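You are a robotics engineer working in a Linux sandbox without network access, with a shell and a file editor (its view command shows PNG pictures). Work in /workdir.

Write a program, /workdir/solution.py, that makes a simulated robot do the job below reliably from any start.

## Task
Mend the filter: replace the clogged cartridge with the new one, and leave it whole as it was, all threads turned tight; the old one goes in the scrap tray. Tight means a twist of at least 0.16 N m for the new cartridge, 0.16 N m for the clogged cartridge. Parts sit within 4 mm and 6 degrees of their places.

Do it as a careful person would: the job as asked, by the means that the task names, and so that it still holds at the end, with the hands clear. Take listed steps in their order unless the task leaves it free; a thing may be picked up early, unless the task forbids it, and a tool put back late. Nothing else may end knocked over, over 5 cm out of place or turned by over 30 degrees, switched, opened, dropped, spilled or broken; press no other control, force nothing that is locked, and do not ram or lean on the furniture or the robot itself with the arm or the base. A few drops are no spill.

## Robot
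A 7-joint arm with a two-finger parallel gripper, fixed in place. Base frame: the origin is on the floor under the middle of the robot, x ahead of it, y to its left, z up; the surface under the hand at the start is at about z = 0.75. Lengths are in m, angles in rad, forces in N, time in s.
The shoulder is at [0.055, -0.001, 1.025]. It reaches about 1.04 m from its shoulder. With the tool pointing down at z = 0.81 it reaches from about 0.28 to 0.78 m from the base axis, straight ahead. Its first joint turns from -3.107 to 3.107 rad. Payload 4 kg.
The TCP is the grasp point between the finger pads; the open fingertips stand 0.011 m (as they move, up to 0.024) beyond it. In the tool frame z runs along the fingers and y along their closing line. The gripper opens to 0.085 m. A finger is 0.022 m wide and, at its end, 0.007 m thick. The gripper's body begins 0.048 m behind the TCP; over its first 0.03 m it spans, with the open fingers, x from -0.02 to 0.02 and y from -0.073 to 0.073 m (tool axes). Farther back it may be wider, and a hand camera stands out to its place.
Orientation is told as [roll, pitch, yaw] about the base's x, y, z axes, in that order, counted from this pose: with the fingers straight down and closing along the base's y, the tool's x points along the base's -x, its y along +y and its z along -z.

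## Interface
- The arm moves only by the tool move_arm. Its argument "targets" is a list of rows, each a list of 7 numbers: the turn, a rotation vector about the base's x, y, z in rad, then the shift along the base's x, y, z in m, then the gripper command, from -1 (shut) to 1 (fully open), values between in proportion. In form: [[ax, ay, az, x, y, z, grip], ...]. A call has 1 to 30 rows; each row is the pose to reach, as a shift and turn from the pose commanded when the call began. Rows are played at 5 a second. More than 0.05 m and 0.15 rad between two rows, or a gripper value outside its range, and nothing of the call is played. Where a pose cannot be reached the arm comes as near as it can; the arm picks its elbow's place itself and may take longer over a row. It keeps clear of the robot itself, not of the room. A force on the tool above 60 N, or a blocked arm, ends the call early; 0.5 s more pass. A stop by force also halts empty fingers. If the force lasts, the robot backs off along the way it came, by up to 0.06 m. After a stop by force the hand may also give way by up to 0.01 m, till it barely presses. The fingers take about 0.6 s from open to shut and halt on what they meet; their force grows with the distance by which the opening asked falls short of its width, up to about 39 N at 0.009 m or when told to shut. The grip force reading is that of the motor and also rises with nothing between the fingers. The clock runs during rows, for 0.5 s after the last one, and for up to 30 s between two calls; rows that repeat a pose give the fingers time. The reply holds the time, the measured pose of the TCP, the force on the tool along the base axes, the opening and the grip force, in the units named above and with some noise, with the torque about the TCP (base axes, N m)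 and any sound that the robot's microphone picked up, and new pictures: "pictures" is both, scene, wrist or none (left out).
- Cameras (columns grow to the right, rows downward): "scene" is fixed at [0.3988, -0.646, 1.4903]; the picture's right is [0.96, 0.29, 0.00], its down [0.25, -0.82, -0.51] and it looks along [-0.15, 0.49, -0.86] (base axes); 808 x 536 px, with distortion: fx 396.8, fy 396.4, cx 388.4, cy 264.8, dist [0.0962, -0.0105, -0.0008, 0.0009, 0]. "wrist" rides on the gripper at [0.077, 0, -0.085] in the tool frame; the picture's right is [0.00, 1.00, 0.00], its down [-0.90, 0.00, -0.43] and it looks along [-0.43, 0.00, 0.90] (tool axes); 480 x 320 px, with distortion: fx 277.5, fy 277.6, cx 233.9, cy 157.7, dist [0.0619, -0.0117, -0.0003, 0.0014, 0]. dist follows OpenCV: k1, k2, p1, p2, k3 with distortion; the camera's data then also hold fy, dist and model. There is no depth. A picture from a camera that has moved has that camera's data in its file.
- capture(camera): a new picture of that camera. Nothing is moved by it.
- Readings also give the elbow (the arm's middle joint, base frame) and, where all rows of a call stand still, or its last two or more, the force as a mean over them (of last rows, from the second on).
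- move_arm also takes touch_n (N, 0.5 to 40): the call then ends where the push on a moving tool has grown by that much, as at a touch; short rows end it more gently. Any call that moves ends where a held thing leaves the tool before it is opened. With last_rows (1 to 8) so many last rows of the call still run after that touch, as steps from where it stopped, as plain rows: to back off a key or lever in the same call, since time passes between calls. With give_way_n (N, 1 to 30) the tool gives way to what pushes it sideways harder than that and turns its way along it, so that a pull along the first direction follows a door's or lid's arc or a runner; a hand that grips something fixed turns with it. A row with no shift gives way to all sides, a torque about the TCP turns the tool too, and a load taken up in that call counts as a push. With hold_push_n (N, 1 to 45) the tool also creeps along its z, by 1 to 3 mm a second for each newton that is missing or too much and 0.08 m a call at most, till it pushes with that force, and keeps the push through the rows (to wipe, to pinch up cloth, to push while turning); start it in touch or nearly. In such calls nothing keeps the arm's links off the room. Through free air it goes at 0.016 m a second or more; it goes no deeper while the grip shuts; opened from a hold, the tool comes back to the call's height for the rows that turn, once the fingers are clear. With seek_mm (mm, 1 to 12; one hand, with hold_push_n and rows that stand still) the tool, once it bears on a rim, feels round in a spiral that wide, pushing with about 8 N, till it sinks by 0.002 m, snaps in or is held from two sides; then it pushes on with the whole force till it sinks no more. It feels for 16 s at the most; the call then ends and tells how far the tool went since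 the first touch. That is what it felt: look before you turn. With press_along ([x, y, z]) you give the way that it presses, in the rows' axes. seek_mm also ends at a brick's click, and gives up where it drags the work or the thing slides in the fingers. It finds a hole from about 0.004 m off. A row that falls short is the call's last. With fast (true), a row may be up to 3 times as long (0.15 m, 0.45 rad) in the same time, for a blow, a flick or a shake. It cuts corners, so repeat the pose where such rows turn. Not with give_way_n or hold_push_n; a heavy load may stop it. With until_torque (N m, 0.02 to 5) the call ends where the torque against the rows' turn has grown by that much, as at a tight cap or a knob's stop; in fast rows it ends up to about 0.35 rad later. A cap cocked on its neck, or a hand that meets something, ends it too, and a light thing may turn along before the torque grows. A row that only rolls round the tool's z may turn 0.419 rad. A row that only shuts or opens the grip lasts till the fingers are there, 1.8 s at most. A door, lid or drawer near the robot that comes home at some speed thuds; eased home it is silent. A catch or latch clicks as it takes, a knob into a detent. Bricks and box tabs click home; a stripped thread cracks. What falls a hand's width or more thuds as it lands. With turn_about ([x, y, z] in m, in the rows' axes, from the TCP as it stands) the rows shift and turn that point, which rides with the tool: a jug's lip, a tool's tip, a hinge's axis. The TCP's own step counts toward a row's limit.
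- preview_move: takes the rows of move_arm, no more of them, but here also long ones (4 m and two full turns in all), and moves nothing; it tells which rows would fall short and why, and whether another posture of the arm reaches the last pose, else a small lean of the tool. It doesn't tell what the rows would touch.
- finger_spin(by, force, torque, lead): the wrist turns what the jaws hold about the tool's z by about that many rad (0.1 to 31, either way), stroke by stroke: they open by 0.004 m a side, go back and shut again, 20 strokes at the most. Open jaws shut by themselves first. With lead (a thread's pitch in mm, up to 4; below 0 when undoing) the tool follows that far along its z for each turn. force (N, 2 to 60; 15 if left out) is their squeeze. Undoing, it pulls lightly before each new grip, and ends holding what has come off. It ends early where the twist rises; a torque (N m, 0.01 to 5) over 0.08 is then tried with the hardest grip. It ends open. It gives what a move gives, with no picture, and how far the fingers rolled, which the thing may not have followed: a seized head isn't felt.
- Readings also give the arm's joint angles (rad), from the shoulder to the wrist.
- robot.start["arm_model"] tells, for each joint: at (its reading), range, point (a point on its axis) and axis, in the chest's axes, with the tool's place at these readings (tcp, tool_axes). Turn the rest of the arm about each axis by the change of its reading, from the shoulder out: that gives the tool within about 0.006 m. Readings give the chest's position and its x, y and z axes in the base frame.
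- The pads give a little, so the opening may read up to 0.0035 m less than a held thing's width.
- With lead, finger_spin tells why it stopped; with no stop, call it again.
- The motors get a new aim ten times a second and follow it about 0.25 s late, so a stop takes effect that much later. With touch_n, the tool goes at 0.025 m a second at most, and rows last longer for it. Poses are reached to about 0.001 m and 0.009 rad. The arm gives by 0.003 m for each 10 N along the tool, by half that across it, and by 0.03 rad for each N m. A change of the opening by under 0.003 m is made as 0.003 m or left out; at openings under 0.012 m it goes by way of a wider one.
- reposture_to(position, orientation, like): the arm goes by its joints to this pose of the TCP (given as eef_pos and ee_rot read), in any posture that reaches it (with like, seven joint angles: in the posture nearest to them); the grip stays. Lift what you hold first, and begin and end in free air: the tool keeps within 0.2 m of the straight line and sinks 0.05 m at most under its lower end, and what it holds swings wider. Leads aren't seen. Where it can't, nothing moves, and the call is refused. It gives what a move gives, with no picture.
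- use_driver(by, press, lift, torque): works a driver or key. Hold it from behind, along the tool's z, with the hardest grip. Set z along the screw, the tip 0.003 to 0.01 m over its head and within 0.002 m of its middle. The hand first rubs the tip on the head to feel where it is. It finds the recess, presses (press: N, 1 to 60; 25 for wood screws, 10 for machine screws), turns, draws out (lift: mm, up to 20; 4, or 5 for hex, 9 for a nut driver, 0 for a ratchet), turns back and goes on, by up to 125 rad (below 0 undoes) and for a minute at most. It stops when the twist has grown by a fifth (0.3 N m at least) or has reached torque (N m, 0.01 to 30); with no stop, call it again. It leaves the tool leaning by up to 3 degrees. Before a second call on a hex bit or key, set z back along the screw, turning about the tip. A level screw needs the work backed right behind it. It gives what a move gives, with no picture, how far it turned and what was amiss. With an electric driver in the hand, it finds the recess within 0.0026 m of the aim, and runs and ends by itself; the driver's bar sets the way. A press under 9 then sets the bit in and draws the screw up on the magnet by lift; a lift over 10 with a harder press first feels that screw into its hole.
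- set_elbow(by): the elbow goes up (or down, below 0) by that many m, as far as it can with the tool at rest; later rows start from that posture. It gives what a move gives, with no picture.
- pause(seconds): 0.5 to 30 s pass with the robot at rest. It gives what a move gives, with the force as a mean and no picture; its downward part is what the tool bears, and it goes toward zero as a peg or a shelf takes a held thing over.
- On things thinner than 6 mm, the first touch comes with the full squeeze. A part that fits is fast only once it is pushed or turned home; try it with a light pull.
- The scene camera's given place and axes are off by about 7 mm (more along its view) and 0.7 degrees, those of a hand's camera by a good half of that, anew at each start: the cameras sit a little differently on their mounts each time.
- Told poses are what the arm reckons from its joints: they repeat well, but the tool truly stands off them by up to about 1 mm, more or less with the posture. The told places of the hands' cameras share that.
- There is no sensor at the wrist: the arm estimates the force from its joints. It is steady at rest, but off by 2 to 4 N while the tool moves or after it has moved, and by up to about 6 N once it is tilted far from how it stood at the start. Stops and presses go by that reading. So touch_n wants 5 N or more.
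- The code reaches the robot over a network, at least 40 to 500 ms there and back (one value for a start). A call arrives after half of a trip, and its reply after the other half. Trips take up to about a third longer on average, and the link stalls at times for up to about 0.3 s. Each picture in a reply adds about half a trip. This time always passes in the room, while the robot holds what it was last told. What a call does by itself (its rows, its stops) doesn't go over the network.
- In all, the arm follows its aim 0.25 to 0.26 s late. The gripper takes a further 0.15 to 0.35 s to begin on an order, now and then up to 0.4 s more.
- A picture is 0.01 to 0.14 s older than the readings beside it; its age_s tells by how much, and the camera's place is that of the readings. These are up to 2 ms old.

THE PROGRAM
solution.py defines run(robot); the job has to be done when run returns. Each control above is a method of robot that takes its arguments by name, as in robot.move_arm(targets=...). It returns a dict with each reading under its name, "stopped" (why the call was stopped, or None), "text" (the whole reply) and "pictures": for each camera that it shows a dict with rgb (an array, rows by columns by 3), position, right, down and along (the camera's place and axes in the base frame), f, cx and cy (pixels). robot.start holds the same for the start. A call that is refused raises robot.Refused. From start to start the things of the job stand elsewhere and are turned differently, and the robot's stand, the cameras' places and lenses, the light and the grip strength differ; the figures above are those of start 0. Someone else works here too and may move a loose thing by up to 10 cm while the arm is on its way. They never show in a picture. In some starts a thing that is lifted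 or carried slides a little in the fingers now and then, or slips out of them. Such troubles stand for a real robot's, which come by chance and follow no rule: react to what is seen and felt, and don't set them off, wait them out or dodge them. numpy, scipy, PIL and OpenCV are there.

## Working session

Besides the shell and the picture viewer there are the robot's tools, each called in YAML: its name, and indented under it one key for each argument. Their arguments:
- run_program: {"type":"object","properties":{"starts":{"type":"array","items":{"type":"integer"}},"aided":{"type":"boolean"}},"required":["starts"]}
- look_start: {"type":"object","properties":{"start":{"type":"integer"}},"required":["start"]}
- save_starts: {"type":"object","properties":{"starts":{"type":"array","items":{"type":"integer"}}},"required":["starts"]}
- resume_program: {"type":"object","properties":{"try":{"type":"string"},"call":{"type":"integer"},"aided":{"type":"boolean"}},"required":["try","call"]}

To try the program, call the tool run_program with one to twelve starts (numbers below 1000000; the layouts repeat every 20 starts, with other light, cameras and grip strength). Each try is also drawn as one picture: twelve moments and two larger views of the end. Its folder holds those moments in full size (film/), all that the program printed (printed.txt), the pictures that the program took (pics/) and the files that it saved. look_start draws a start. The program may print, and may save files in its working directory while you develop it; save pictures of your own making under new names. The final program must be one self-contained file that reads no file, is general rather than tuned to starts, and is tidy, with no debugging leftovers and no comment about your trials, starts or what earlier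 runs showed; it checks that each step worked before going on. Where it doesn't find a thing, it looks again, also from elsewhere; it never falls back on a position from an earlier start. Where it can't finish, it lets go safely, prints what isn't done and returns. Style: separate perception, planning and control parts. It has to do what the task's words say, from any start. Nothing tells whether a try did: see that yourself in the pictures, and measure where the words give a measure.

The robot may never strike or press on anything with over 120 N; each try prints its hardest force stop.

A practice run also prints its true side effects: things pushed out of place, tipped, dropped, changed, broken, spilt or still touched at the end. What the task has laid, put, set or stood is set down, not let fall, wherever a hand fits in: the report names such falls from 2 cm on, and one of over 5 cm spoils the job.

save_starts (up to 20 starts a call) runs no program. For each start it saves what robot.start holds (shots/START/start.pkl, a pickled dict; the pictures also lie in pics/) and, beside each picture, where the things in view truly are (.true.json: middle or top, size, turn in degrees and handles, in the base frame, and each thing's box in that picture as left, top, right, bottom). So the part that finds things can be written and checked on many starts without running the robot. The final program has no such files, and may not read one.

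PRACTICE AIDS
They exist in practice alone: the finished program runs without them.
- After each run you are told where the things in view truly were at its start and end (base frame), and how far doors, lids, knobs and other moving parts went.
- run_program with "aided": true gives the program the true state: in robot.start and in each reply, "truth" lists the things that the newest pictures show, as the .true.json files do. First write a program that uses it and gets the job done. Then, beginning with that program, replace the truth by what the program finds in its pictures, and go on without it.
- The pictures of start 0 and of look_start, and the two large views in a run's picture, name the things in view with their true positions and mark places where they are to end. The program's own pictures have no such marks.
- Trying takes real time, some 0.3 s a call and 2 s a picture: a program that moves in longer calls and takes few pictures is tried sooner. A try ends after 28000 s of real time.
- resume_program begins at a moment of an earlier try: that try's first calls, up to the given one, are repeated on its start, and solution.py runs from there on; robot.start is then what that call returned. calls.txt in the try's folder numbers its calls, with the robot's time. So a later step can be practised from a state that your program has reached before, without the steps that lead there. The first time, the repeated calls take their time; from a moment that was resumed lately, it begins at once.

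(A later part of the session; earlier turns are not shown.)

View /workdir/dev/a.png

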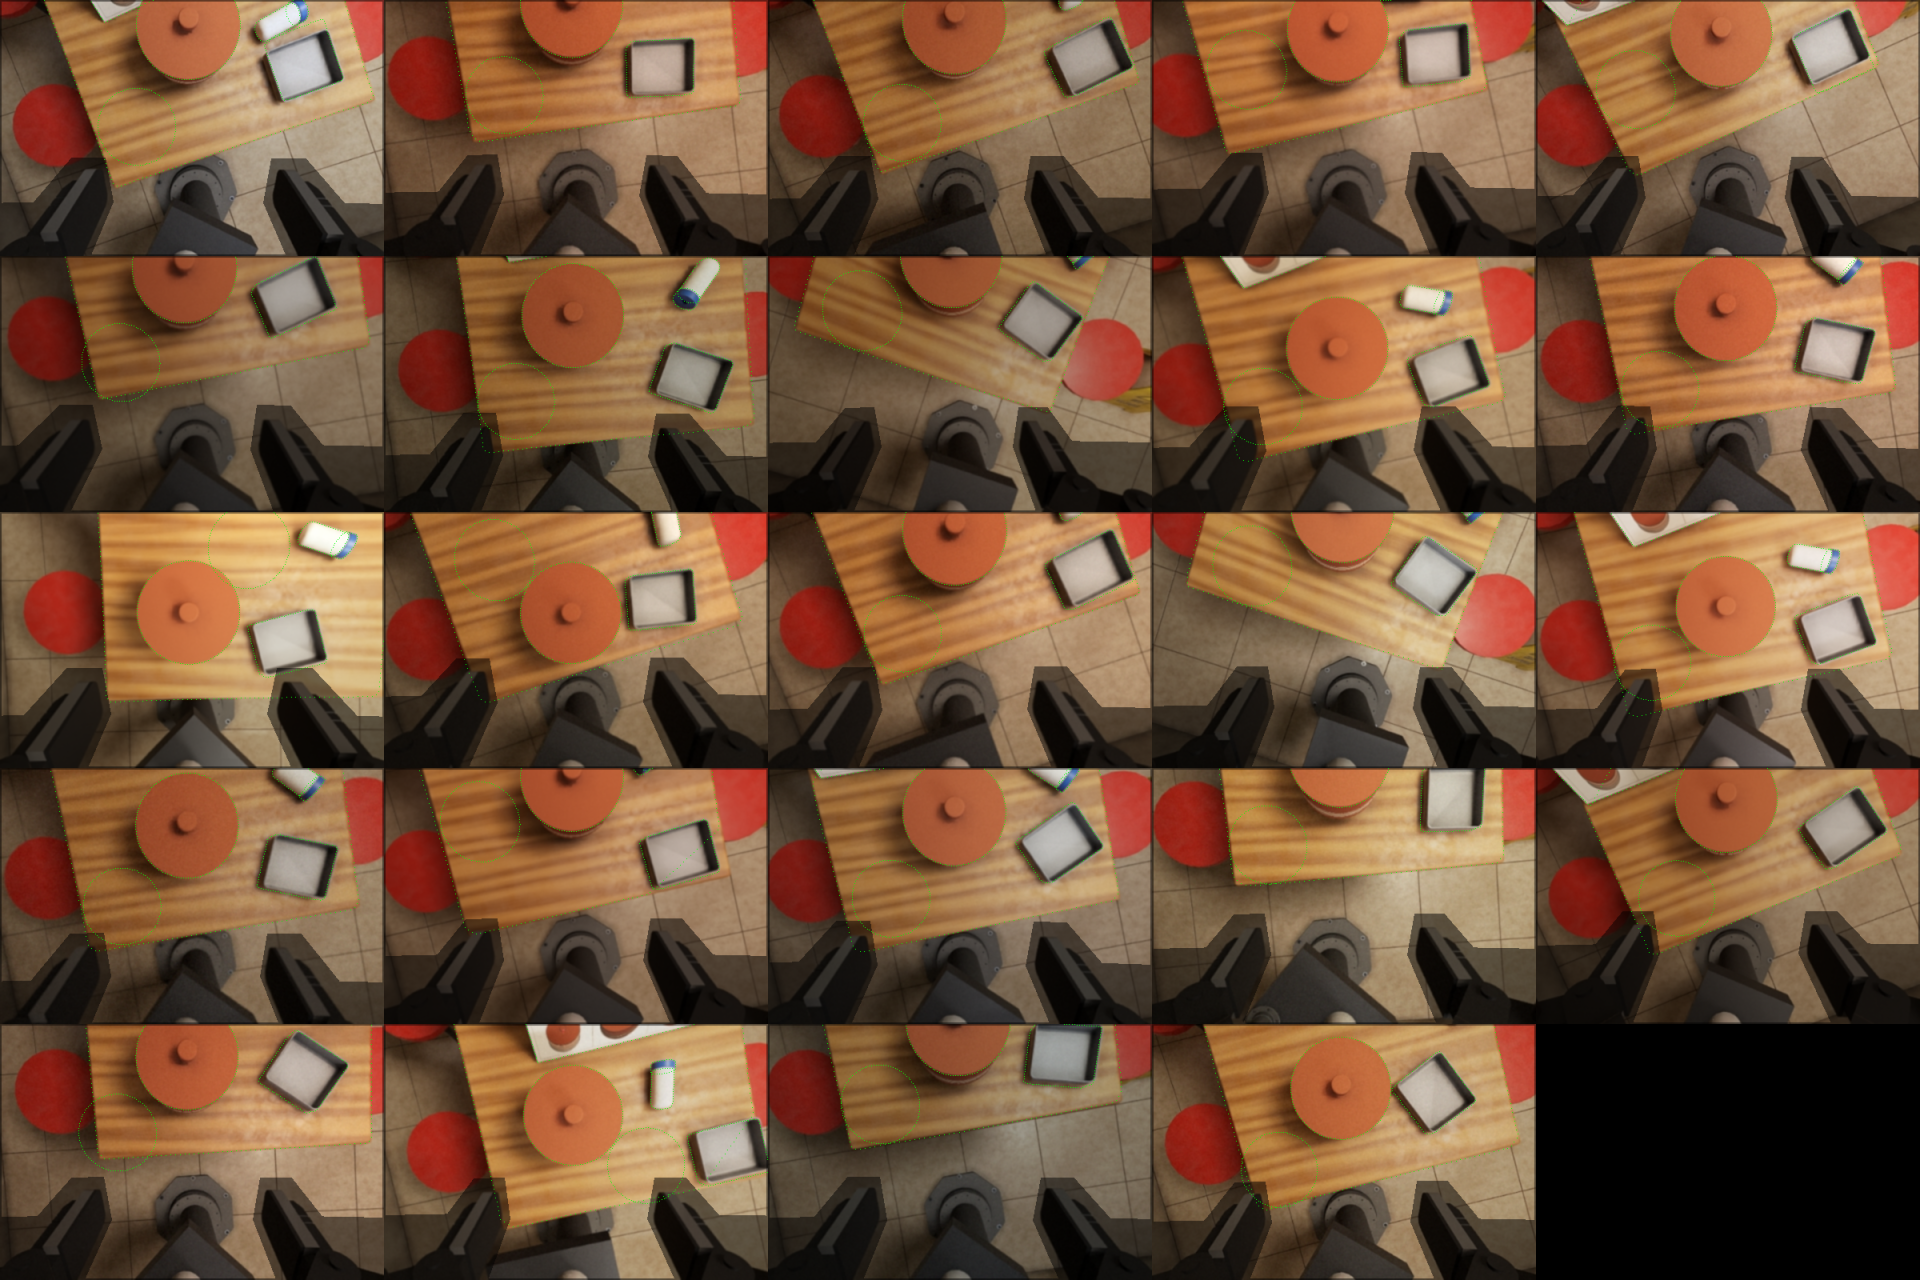

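```bash
cd /workdir && ls -la . src dev && wc -l src/*.py && cat src/a_head.py
```

```text
.:
total 44
drwxr-xr-x  8 agent agent 4096 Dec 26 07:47 .
drwxr-xr-x 22 root  root  4096 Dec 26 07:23 ..
drwxr-xr-x  2 agent agent 4096 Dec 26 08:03 dev
drwxr-xr-x  2 agent agent 4096 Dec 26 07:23 pics
drwxr-xr-x 34 agent agent 4096 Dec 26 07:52 runs
drwxr-xr-x 22 agent agent 4096 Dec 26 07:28 shots
-rw-r--r--  1 agent agent 8455 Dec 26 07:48 solution.py
drwxr-xr-x  2 agent agent 4096 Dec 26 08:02 src
drwxr-xr-x  3 agent agent 4096 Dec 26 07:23 start0

dev:
total 15176
drwxr-xr-x 2 agent agent    4096 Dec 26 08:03 .
drwxr-xr-x 8 agent agent    4096 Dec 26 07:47 ..
-rw-r--r-- 1 agent agent 3093668 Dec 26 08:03 a.png
-rw-r--r-- 1 agent agent    1885 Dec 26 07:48 arm0.py
-rw-r--r-- 1 agent agent    2005 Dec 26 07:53 cstat.py
-rw-r--r-- 1 agent agent     513 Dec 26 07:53 data.py
-rw-r--r-- 1 agent agent     999 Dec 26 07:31 e1.py
-rw-r--r-- 1 agent agent     602 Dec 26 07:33 e2.py
-rw-r--r-- 1 agent agent    1374 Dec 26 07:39 e3.py
-rw-r--r-- 1 agent agent     754 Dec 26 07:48 e4.py
-rw-r--r-- 1 agent agent    1068 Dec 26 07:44 handshape.py
-rw-r--r-- 1 agent agent   26719 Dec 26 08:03 lay.pkl
-rw-r--r-- 1 agent agent     651 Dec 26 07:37 lg.py
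-rw-r--r-- 1 agent agent 2393650 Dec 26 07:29 m0.png
-rw-r--r-- 1 agent agent 2405748 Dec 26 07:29 m1.png
-rw-r--r-- 1 agent agent 2408323 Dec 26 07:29 m2.png
-rw-r--r-- 1 agent agent 2630643 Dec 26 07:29 m3.png
-rw-r--r-- 1 agent agent 2498286 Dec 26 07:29 m4.png
-rw-r--r-- 1 agent agent     656 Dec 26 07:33 mont.py
-rw-r--r-- 1 agent agent    1148 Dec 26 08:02 pt.py
-rw-r--r-- 1 agent agent    1443 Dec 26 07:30 rect.py
-rw-r--r-- 1 agent agent    1864 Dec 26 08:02 t1.py
-rw-r--r-- 1 agent agent    1045 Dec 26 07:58 t2.py
-rw-r--r-- 1 agent agent    1922 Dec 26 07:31 xlib.py

src:
total 56
drwxr-xr-x 2 agent agent  4096 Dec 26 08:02 .
drwxr-xr-x 8 agent agent  4096 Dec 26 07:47 ..
-rw-r--r-- 1 agent agent  4516 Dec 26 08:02 a_head.py
-rw-r--r-- 1 agent agent 19609 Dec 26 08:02 b_perc.py
-rw-r--r-- 1 agent agent  3384 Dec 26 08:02 c_kin.py
-rw-r--r-- 1 agent agent 14242 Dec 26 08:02 d_plan.py
  148 src/a_head.py
  405 src/b_perc.py
   80 src/c_kin.py
  298 src/d_plan.py
  931 total
"""Replace the clogged cartridge of a clay water filter.

The new cartridge is stood upright, the lid is set aside, the clogged cartridge is
unscrewed and stood in the scrap tray, the new one is screwed on tight and the lid
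is put back.  The file has four parts: geometry, perception, planning and control.
"""
from dataclasses import dataclass, replace

import cv2
import numpy as np
from scipy.optimize import least_squares
from scipy.spatial.transform import Rotation

# =============================================================================
# Geometry
# =============================================================================

TABLE_Z = 0.75
UP = np.array([0.0, 0.0, 1.0])
TOOL_DOWN = np.diag([-1.0, 1.0, -1.0])
MAX_OPENING = 0.085

SHOULDER = np.array([0.055, 0.0, 1.025])
UPPER_ARM, FOREARM, HAND_LENGTH = 0.421, 0.314, 0.309
MAX_REACH = 0.722                       # from the shoulder to the wrist
CAMERA_AT = np.array([0.077, 0.0, -0.085])
CAMERA_AXIS = np.array([-0.431, 0.0, 0.902])
CAMERA_SLANT = np.arcsin(0.431)


def unit(v):
    return v / np.maximum(np.linalg.norm(v, axis=-1, keepdims=True), 1e-12)


def wrap(angle):
    return (angle + np.pi) % (2 * np.pi) - np.pi


def turn(rotvec):
    return Rotation.from_rotvec(rotvec).as_matrix()


def turn_between(a, b):
    """Rotation vector, in base axes, that takes orientation a to orientation b."""
    return Rotation.from_matrix(b @ a.T).as_rotvec()


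def bearing(angle):
    angle = np.asarray(angle, float)
    return np.stack([np.cos(angle), np.sin(angle), np.zeros_like(angle)], -1)


def at_height(xy, z):
    xy = np.asarray(xy, float)[..., :2]
    return np.concatenate([xy, np.broadcast_to(z, xy.shape[:-1])[..., None]], -1)


def apart(a, b):
    """Distance in the plane of the table."""
    return np.linalg.norm(np.asarray(a)[..., :2] - np.asarray(b)[..., :2], axis=-1)


def azimuth(point):
    point = np.asarray(point)
    return np.arctan2(point[..., 1] - SHOULDER[1], point[..., 0] - SHOULDER[0])


def tool_axes(heading, lean=0.0):
    """Tool down with its camera facing the heading, the fingers leant that way."""
    return turn(UP * heading) @ turn([0.0, -lean, 0.0]) @ TOOL_DOWN


def swing_and_heading(axes):
    """Splits a tool orientation into a tilt about a level axis and a heading."""
    pivot = np.cross(-UP, axes[:, 2])
    swing = unit(pivot) * np.arctan2(np.linalg.norm(pivot), -axes[2, 2])
    upright = turn(-swing) @ axes
    return swing, np.arctan2(-upright[1, 0], -upright[0, 0])


@dataclass
class Pose:
    p: np.ndarray
    R: np.ndarray

    def shifted(self, by):
        return Pose(self.p + by, self.R)

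    def advanced(self, by):
        return self.shifted(by * self.R[:, 2])

    @property
    def wrist(self):
        return self.p - HAND_LENGTH * self.R[:, 2]

    def moved(self, twist):
        """Shifted by the twist's first three numbers and turned by its last three."""
        return Pose(self.p + twist[:3], turn(twist[3:]) @ self.R)

    def place(self, points):
        return self.p + points @ self.R.T

    def compose(self, other):
        return Pose(self.place(other.p), self.R @ other.R)

    def inverse(self):
        return Pose(-self.p @ self.R, self.R.T)


def upright(xy, z=TABLE_Z, yaw=0.0):
    return Pose(at_height(xy, z), turn(UP * yaw))


def ring(radius, z, count=48):
    return at_height(radius * bearing(np.arange(count) * 2 * np.pi / count), z)


def fingertip_depth(opening):
    """How far the fingertips stand beyond the TCP."""
    return 0.024 - 0.013 * (opening / MAX_OPENING) ** 3


# The parts, each in a frame whose origin is the middle of its foot.
POT_RADIUS, POT_HEIGHT = 0.097, 0.140
LID_HEIGHT, LID_DOME, LID_EDGE, LID_PLUG = 0.053, 0.027, 0.013, 0.008
KNOB_WIDTH = 0.036
SEAT_HEIGHT, STUD_HEIGHT = 0.021, 0.028
WASHER_RADIUS, STUD_RADIUS = 0.016, 0.006
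CARTRIDGE_LENGTH, BODY_RADIUS, CAP_RADIUS, CAP_LENGTH = 0.107, 0.025, 0.027, 0.018
TRAY_HALF, TRAY_HEIGHT, TRAY_FLOOR = np.array([0.075, 0.065]), 0.035, 0.004
LEAFLET_HALF, LEAFLET_HEIGHT, LEAFLET_LEAN, LEAFLET_DEPTH = 0.21, 0.265, 0.135, 0.195
RIM_Z = TABLE_Z + POT_HEIGHT
LID_ON_Z = RIM_Z - LID_PLUG


def lying(middle, yaw):
    """A cartridge on its side, its round end towards yaw."""
    R = turn(UP * yaw) @ turn([0.0, np.radians(92), 0.0])
    return Pose(at_height(middle, TABLE_Z + 0.026) - R[:, 2] * CARTRIDGE_LENGTH / 2, R)


def middle_of(cartridge):
    return cartridge.advanced(CARTRIDGE_LENGTH / 2).p


def stands(cartridge):
    return cartridge.R[2, 2] > 0.9
```

```bash
cd /workdir && cat src/b_perc.py
```

```text
# =============================================================================
# Perception
# =============================================================================

SLIDE = np.eye(6)[[0, 1]]               # freedoms of a round thing on the table
SLIDE_AND_TURN = np.eye(6)[[0, 1, 5]]
MOUNT_SPREAD = np.array([0.003] * 3 + [0.006] * 3)


def ramp(value, low, high):
    return np.clip((value - low) / (high - low), 0.0, 1.0)


def lookup(image, pixels):
    """Interpolated image values at an array of pixel positions of any shape."""
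    flat = pixels.reshape(-1, 2).astype(np.float32)
    padded = np.concatenate([flat, np.zeros((-len(flat) % 512 + 512, 2), np.float32)])
    values = cv2.remap(image, padded.reshape(-1, 512, 2), None, cv2.INTER_LINEAR,
                       borderMode=cv2.BORDER_REPLICATE)
    return values.reshape(len(padded), -1)[:len(flat)].reshape(pixels.shape[:-1] + image.shape[2:])


@dataclass
class Optics:
    """What has been learnt about a camera: its mounting error and its hue of clay."""
    mount: np.ndarray
    clay_hue: float = 19.0


class View:
    """One picture with its camera's geometry and its maps of materials."""

    def __init__(self, picture, optics, tool=None, opening=MAX_OPENING):
        self.optics, self.tool = optics, tool
        self.rgb = cv2.GaussianBlur(np.asarray(picture["rgb"], np.float32) / 255, (0, 0), 0.7)
        self.told = Pose(np.asarray(picture["position"], float),
                         np.array([picture[k] for k in ("right", "down", "along")], float).T)
        self.focal = np.array([picture["f"], picture.get("fy", picture["f"])], float)
        self.centre = np.array([picture["cx"], picture["cy"]], float)
        self.dist = np.asarray(picture.get("dist", np.zeros(5)), float)
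        self.clear = np.zeros(self.rgb.shape[:2], np.float32)
        self.clear[2:-2, 2:-2] = 1.0
        self._maps = {}
        if tool is not None:
            self._hide_fingers(opening)

    def _hide_fingers(self, opening):
        tip = fingertip_depth(opening) + 0.003
        for side in (-1, 1):
            for half, inner, outer, back, front in ((0.014, -0.002, 0.014, -0.03, tip),
                                                    (0.021, 0.002, 0.045, -0.05, tip - 0.036)):
                self.hide(self.tool.place(np.array(
                    [[x, side * (opening / 2 + y), z]
                     for x in (-half, half) for y in (inner, outer) for z in (back, front)])))

    def hide(self, points):
        """Disregards what lies behind the convex body with these corners."""
        cv2.fillConvexPoly(self.clear, self.hull(points), 0.0)

    def hull(self, points):
        pixels = np.clip(self.project(points), -4000, 4000)
        return cv2.convexHull(np.round(pixels).astype(np.int32))

    def camera(self, mount=None):
        mount = self.optics.mount if mount is None else mount
        return self.told.compose(Pose(mount[:3], turn(mount[3:])))

    def project(self, points, mount=None):
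        camera = self.camera(mount)
        local = (points - camera.p) @ camera.R
        flat = local[..., :2] / np.maximum(local[..., 2:], 1e-3)
        x, y = flat[..., 0], flat[..., 1]
        k1, k2, p1, p2, k3 = self.dist
        r2 = np.minimum(x * x + y * y, 4.0)
        radial = 1 + r2 * (k1 + r2 * (k2 + r2 * k3))
        bent = np.stack([x * radial + 2 * p1 * x * y + p2 * (r2 + 2 * x * x),
                         y * radial + 2 * p2 * x * y + p1 * (r2 + 2 * y * y)], -1)
        return bent * self.focal + self.centre

    def on_level(self, pixel, z):
        """The point at height z that a pixel shows."""
        bent = (np.asarray(pixel, float) - self.centre) / self.focal
        flat = cv2.undistortPoints(bent.reshape(1, 1, 2), np.eye(3), self.dist).ravel()
        camera = self.camera()
        ray = camera.R @ np.append(flat, 1.0)
        return camera.p + ray * (z - camera.p[2]) / min(ray[2], -1e-3)

    def sample(self, material, points):
        """How much the points look like the material, and which of them are in view."""
        pixels = self.project(points)
        return lookup(self.material(material), pixels), lookup(self.clear, pixels) > 0.9

    def material(self, name):
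        key = (name, self.optics.clay_hue)
        if key not in self._maps:
            self._maps[key] = self._classify(name).astype(np.float32)
        return self._maps[key]

    def _classify(self, name):
        hue, saturation, value = cv2.split(cv2.cvtColor(self.rgb, cv2.COLOR_RGB2HSV))
        hue = (hue + 180) % 360 - 180
        red, _, blue = cv2.split(self.rgb)
        clay_hue, light = self.optics.clay_hue, np.percentile(value, 90)
        yellowish = ramp(hue, clay_hue + 2.5, clay_hue + 6.5)
        pale = ramp(saturation * value / (value + 0.1), 0.42, 0.16)
        if name == "hue":
            return hue
        if name == "clay":
            return ramp(hue, 5, 10) * (1 - yellowish) * ramp(saturation, 0.4, 0.55)
        if name == "wood":
            return yellowish * ramp(hue, 54, 46) * saturation * np.sqrt(value / light)
        if name == "blue":
            return ramp((blue - red) / (blue + red + 0.1), -0.03, 0.12)
        if name == "grey":
            return pale
        if name == "white":
            return pale * ramp(value / light, 0.3, 0.7)
        if name == "brown":
            return ramp(hue, clay_hue + 1, clay_hue + 6) * ramp(saturation, 0.3, 0.45)
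        return ramp(value / light, 0.55, 0.3) * ramp(saturation * value / light, 0.25, 0.12)


# A shape is a list of convex pieces, each a material and the piece's corner points.
# A piece with no material is not sought; it only blots out the edges that meet it.
def cartridge_shape(material):
    arc = np.linspace(0, np.pi / 2, 5)
    rounded = [ring(BODY_RADIUS - 0.013 * (1 - np.cos(a)),
                    CARTRIDGE_LENGTH - 0.013 * (1 - np.sin(a)), 32) for a in arc]
    return [("blue", np.vstack([ring(CAP_RADIUS, z, 32) for z in (0.0, CAP_LENGTH)])),
            (material, np.vstack([ring(BODY_RADIUS, CAP_LENGTH, 32), *rounded]))]


def rectangle(half, z, steps=(-1, 1)):
    return np.array([[half[0] * a, half[1] * b, z] for a in steps for b in steps
                     if max(abs(a), abs(b)) == 1])


def on_leaflet(across, up):
    """Points of the leaflet's face; its frame has x along the foot and y to the back."""
    across, up = np.broadcast_arrays(across, up)
    return np.stack([across, up * LEAFLET_LEAN, up * LEAFLET_HEIGHT], -1).reshape(-1, 3)


NEW, OLD = "white", "brown"
POT_WALL = np.vstack([ring(POT_RADIUS - 0.003, z) for z in (0.02, POT_HEIGHT - 0.01)])
POT_SHAPE = [("clay", ring(POT_RADIUS, POT_HEIGHT, 96)), (None, POT_WALL)]
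LID_SHAPE = [("clay", np.vstack([ring(POT_RADIUS, z, 96) for z in (LID_PLUG, LID_EDGE)]))]
LID_ON_SHAPE = LID_SHAPE + [(None, POT_WALL - UP * (LID_ON_Z - TABLE_Z))]
TRAY_SHAPE = [("grey", np.vstack([rectangle(TRAY_HALF - 0.007, z) + point
                                  for z in (0.0, TRAY_HEIGHT) for point in ring(0.007, 0.0, 12)]))]
LEAFLET_SHAPE = [("white", on_leaflet([[-LEAFLET_HALF], [LEAFLET_HALF]], [0.0, 1.0]))]


def outline(view, corners, spacing=3.0):
    """Points along the silhouette of a convex piece, and their outward pixel normals."""
    pixels = view.project(corners)
    order = cv2.convexHull(pixels.astype(np.float32), returnPoints=False).ravel()
    order = np.append(order, order[0])
    sides = np.diff(pixels[order], axis=0)
    run = np.append(0.0, np.cumsum(np.linalg.norm(sides, axis=1)))
    marks = np.linspace(0, run[-1], int(np.clip(run[-1] / spacing, 12, 240)), endpoint=False)
    side = np.searchsorted(run, marks, side="right") - 1
    share = ((marks - run[side]) / (run[side + 1] - run[side]))[:, None]
    points = corners[order[side]] * (1 - share) + corners[order[side + 1]] * share
    normals = unit(sides[side] @ np.array([[0.0, -1.0], [1.0, 0.0]]))
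    outward = ((pixels[order[side]] - pixels[order].mean(0)) * normals).sum(1)
    return points, normals * np.sign(outward)[:, None]


def find_edges(view, shape, pose, width):
    """Seeks the shape's outline in the picture, up to width pixels from where it is expected.

    Gives points of the shape, their normals, the edge pixels and the edges' strengths.
    """
    found = []
    offsets = np.arange(-width - 3.0, width + 3.1, 0.5)
    for material, corners in shape:
        if material is None:
            continue
        points, normals = outline(view, pose.place(corners))
        pixels = view.project(points)
        usable = lookup(view.clear, pixels) > 0.9
        for _, other in shape:
            if other is not corners:
                hull = view.hull(pose.place(other))
                usable &= [cv2.pointPolygonTest(hull, tuple(map(float, q)), True) < -0.5
                           for q in pixels]
        points, normals, pixels = points[usable], normals[usable], pixels[usable]
        if not len(points):
            continue
        lines = pixels[:, None] + offsets[None, :, None] * normals[:, None]
        colour, kind = lookup(view.rgb, lines), lookup(view.material(material), lines)
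        inner, outer = colour[:, 3:-9], colour[:, 9:-3]
        step = np.linalg.norm(inner - outer, axis=-1) / (0.15 + (inner + outer).mean(-1) / 2)
        step *= lookup(view.clear, lines)[:, 6:-6] > 0.9
        score = step * (0.1 + kind[:, :-12]) * (1.1 - 0.8 * kind[:, 12:])
        score *= 1 - 0.5 * (offsets[6:-6] / width) ** 2
        best = score.argmax(1)
        near = np.abs(np.arange(step.shape[1]) - best[:, None]) <= 4
        peak = np.maximum(step - 0.75 * (step * near).max(1, keepdims=True), 0) * near + 1e-9
        edge = (peak * offsets[6:-6]).sum(1) / peak.sum(1)
        found.append((pose.inverse().place(points), normals, pixels + edge[:, None] * normals,
                      ramp(score.max(1), 0.01, 0.12)))
    if not found:
        return np.zeros((0, 3)), np.zeros((0, 2)), np.zeros((0, 2)), np.zeros(0)
    return [np.concatenate(column) for column in zip(*found)]


def misfit(view, edges, pose, mount=None):
    points, normals, pixels, _ = edges
    return ((view.project(pose.place(points), mount) - pixels) * normals).sum(1)


def fit_outline(views, shape, pose, freedoms, widths=(10, 6, 3, 3)):
    """Moves a shape onto its edges in the views; gives its pose and the share of edges met."""
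    for width in widths:
        edges = [find_edges(view, shape, pose, width) for view in views]
        strength = np.concatenate([e[3] for e in edges])
        if len(strength) < 15:
            return pose, 0.0

        def errors(amounts, start=pose, edges=edges):
            trial = start.moved(amounts @ freedoms)
            return np.concatenate([misfit(v, e, trial) for v, e in zip(views, edges)])

        amounts = least_squares(lambda a: np.append(errors(a) * strength, 20 * a),
                                np.zeros(len(freedoms)), loss="cauchy", f_scale=width / 5,
                                x_scale=0.01, max_nfev=30).x
        support = np.mean((np.abs(errors(amounts)) < 1.5) & (strength > 0.3))
        pose = pose.moved(amounts @ freedoms)
    return pose, float(support)


def grid(centre, half, step):
    steps = np.arange(-half, half + step / 2, step)
    return np.asarray(centre)[:2] + np.stack(np.meshgrid(steps, steps), -1).reshape(-1, 2)


def mean_look(views, material, points):
    """Mean likeness to the material over the last axis of points; nan if mostly unseen."""
    total = count = 0.0
    for view in views:
        values, seen = view.sample(material, points)
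        total, count = total + (values * seen).sum(-1), count + seen.sum(-1)
    return np.where(count >= 0.5 * points.shape[-2], total / np.maximum(count, 1), np.nan)


def best_match(views, material, inside, outside, places, yaws=(0.0,), z=TABLE_Z):
    """The pose at which the inside points show the material and the outside ones do not."""
    best, best_score = None, 0.0
    origins = at_height(places, z)[:, None]
    for yaw in yaws if len(places) else ():
        axes = turn(UP * yaw).T
        score = np.nan_to_num(mean_look(views, material, origins + inside @ axes)
                              - mean_look(views, material, origins + outside @ axes))
        if score.max() > best_score:
            best, best_score = upright(places[score.argmax()], z, yaw), float(score.max())
    return best, best_score


def guess_disc(views, z, near, within):
    """Rough place of a clay disc as wide as the pot whose top edge is at height z."""
    places = grid(near, within, 0.012)
    places = places[apart(places, SHOULDER) < 0.85]
    inside = np.vstack([ring(r, 0.0, 12) for r in (0.045, 0.083)])
    return best_match(views, "clay", inside, ring(0.112, 0.0, 24), places, z=z)


def find_round(views, shape, z, near, within):
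    """The lid or the open pot with its foot at height z, or None."""
    guess, score = guess_disc(views, z + shape[0][1][:, 2].max(), near, within)
    if score < 0.3:
        return None
    pose, support = fit_outline(views, shape, upright(guess.p, z), SLIDE, (14, 8, 5, 3))
    return pose, support


def calibrate(views, lid):
    """Learns the hand camera's mounting error from several views of the lid."""
    optics = views[0].optics
    hues = [values[seen] for values, seen in
            (view.sample("hue", lid.place(ring(0.07, LID_EDGE))) for view in views)]
    optics.clay_hue = float(np.median(np.concatenate(hues)))
    for width in (14, 6, 3):
        edges = [find_edges(view, LID_ON_SHAPE, lid, width) for view in views]

        def errors(x, start=lid, edges=edges):
            trial = start.moved(x[6:] @ SLIDE)
            return np.concatenate([misfit(v, e, trial, x[:6]) * e[3] for v, e in zip(views, edges)])

        def robust(x, scale=width / 5, errors=errors):
            error = errors(x)
            return np.append(error / np.sqrt(1 + (error / scale) ** 2), 2 * x[:6] / MOUNT_SPREAD)

        x = least_squares(robust, np.append(optics.mount, [0.0, 0.0]), x_scale=0.003).x
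        support = np.mean(np.abs(errors(x)) < 1.0)
        optics.mount, lid = x[:6], lid.moved(x[6:] @ SLIDE)
    return lid, float(support)


def find_tray(views, places):
    steps = (-1, -0.5, 0, 0.5, 1)
    inside = np.vstack([rectangle(TRAY_HALF - margin, TRAY_HEIGHT, steps)
                        for margin in (0.012, 0.035)])
    outside = rectangle(TRAY_HALF + 0.016, TRAY_HEIGHT / 2, steps)
    places = places[mean_look(views, "grey", at_height(places, TABLE_Z)[:, None] + inside) > 0.4]
    guess, score = best_match(views, "grey", inside, outside, places, np.radians(range(0, 180, 10)))
    if score < 0.3:
        return None
    fits = [fit_outline(views, TRAY_SHAPE, guess.moved(np.eye(6)[5] * yaw), SLIDE_AND_TURN)
            for yaw in (0.0, np.pi / 2)]
    return max(fits, key=lambda fit: fit[1])


def find_leaflet(views, pot):
    across, up = np.linspace(-0.19, 0.19, 9), np.linspace(0.05, 0.6, 5)
    sides = np.array([[-1.0], [1.0]])
    inside = np.vstack([on_leaflet(across, 0.03), on_leaflet(sides * (LEAFLET_HALF - 0.01), up)])
    outside = np.vstack([on_leaflet(across, 0.0) - [0.0, 0.02, 0.0],
                         on_leaflet(sides * (LEAFLET_HALF + 0.02), up)])
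    places = grid(pot.p, 0.5, 0.015)
    places = places[mean_look(views, "white", at_height(places, TABLE_Z)[:, None]
                              + ring(0.02, 0.0, 8)) > 0.15]
    yaws = azimuth(pot.p) - np.pi / 2 + np.radians(np.arange(-75, 76, 5))
    guess, score = best_match(views, "white", inside, outside, places, yaws)
    if score < 0.3:
        return None
    return fit_outline(views, LEAFLET_SHAPE, guess, SLIDE_AND_TURN)


def likeness(views, shape, pose):
    """How well the pieces' materials fill the shape's silhouette and end at it."""
    scores = []
    for view in views:
        masks = [cv2.fillConvexPoly(np.zeros(view.clear.shape, np.uint8),
                                    view.hull(pose.place(corners)), 1) for _, corners in shape]
        whole = np.max(masks, axis=0)
        size = int(np.sqrt(whole.sum()) / 6) * 2 + 3
        around = (cv2.dilate(whole, np.ones((size, size), np.uint8)) > whole) & (view.clear > 0)
        own = [(mask > np.sum(masks, axis=0) - mask) & (view.clear > 0) for mask in masks]
        if min(mask.sum() for mask in own) >= 8 and around.any():
            scores.append(np.mean([view.material(name)[mask].mean()
                                   - 0.5 * view.material(name)[around].mean()
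                                   for (name, _), mask in zip(shape, own)]))
    return float(np.mean(scores)) if scores else 0.0


def blue_spots(view):
    count, _, stats, centres = cv2.connectedComponentsWithStats(
        ((view.material("blue") > 0.5) & (view.clear > 0)).astype(np.uint8))
    return [centres[i] for i in range(1, count) if stats[i, cv2.CC_STAT_AREA] >= 8]


def find_cartridge(views, material, allowed, prior=None, floor=TABLE_Z):
    """A cartridge lying or standing where allowed(point) holds, or None."""
    shape, lift = cartridge_shape(material), UP * (floor - TABLE_Z)
    guesses = [] if prior is None else [(1.0, prior)]
    for view in views:
        for spot in blue_spots(view):
            cap = view.on_level(spot, floor + 0.035)
            if not allowed(cap):
                continue
            foot = view.on_level(spot, floor + 0.01)
            away = unit(at_height(foot - view.camera().p, 0.0))
            options = [lying(cap + 0.045 * bearing(yaw), yaw).shifted(lift)
                       for yaw in np.radians(np.arange(0, 360, 15))]
            scored = [(likeness([view], shape, pose), pose) for pose in options]
            standing = upright(foot + 0.018 * away, floor)
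            guesses += [max(scored, key=lambda s: s[0]),
                        (likeness([view], shape, standing), standing)]
    results = []
    for _, guess in sorted(guesses, key=lambda s: -s[0])[:6]:
        size = np.mean([view.focal[0] / np.linalg.norm(view.camera().p - guess.p) for view in views])
        widths = (int(0.016 * size) + 2, int(0.009 * size) + 2, 5, 3, 3)
        pose, support = fit_outline(views, shape, guess,
                                    SLIDE if stands(guess) else SLIDE_AND_TURN, widths)
        if allowed(middle_of(pose)):
            results.append((pose, support, likeness(views, shape, pose)))
    return max(results, key=lambda r: r[1] + r[2], default=None)


def find_table(views, pot, things):
    """Corners of the convex part of the table top seen around the pot."""
    step, half = 0.008, 0.64
    places = grid(pot.p, half, step)
    side = int(round(np.sqrt(len(places))))
    total, count = np.zeros(len(places)), np.zeros(len(places))
    for view in views:
        pixels = view.project(at_height(places, TABLE_Z))
        clear = view.clear.copy()
        for corners in things:
            cv2.fillConvexPoly(clear, view.hull(corners), 0.0)
        seen = lookup(cv2.erode(clear, np.ones((3, 3), np.uint8)), pixels) > 0.9
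        total += lookup(view.material("wood"), pixels) * seen
        count += seen
    wood = total / np.maximum(count, 1)
    typical = np.median(wood[(count > 0) & (apart(places, pot.p) < 0.2)])
    mask = (wood > 0.68 * typical) | (apart(places, pot.p) < 0.14)
    mask = cv2.morphologyEx(mask.reshape(side, side).astype(np.uint8), cv2.MORPH_OPEN,
                            np.ones((3, 3), np.uint8))
    labels = cv2.connectedComponents(mask)[1].ravel()
    top = (labels == labels[apart(places, pot.p).argmin()]) & (wood > 0.68 * typical)
    return cv2.convexHull(places[top].astype(np.float32)).reshape(-1, 2).astype(float)
```

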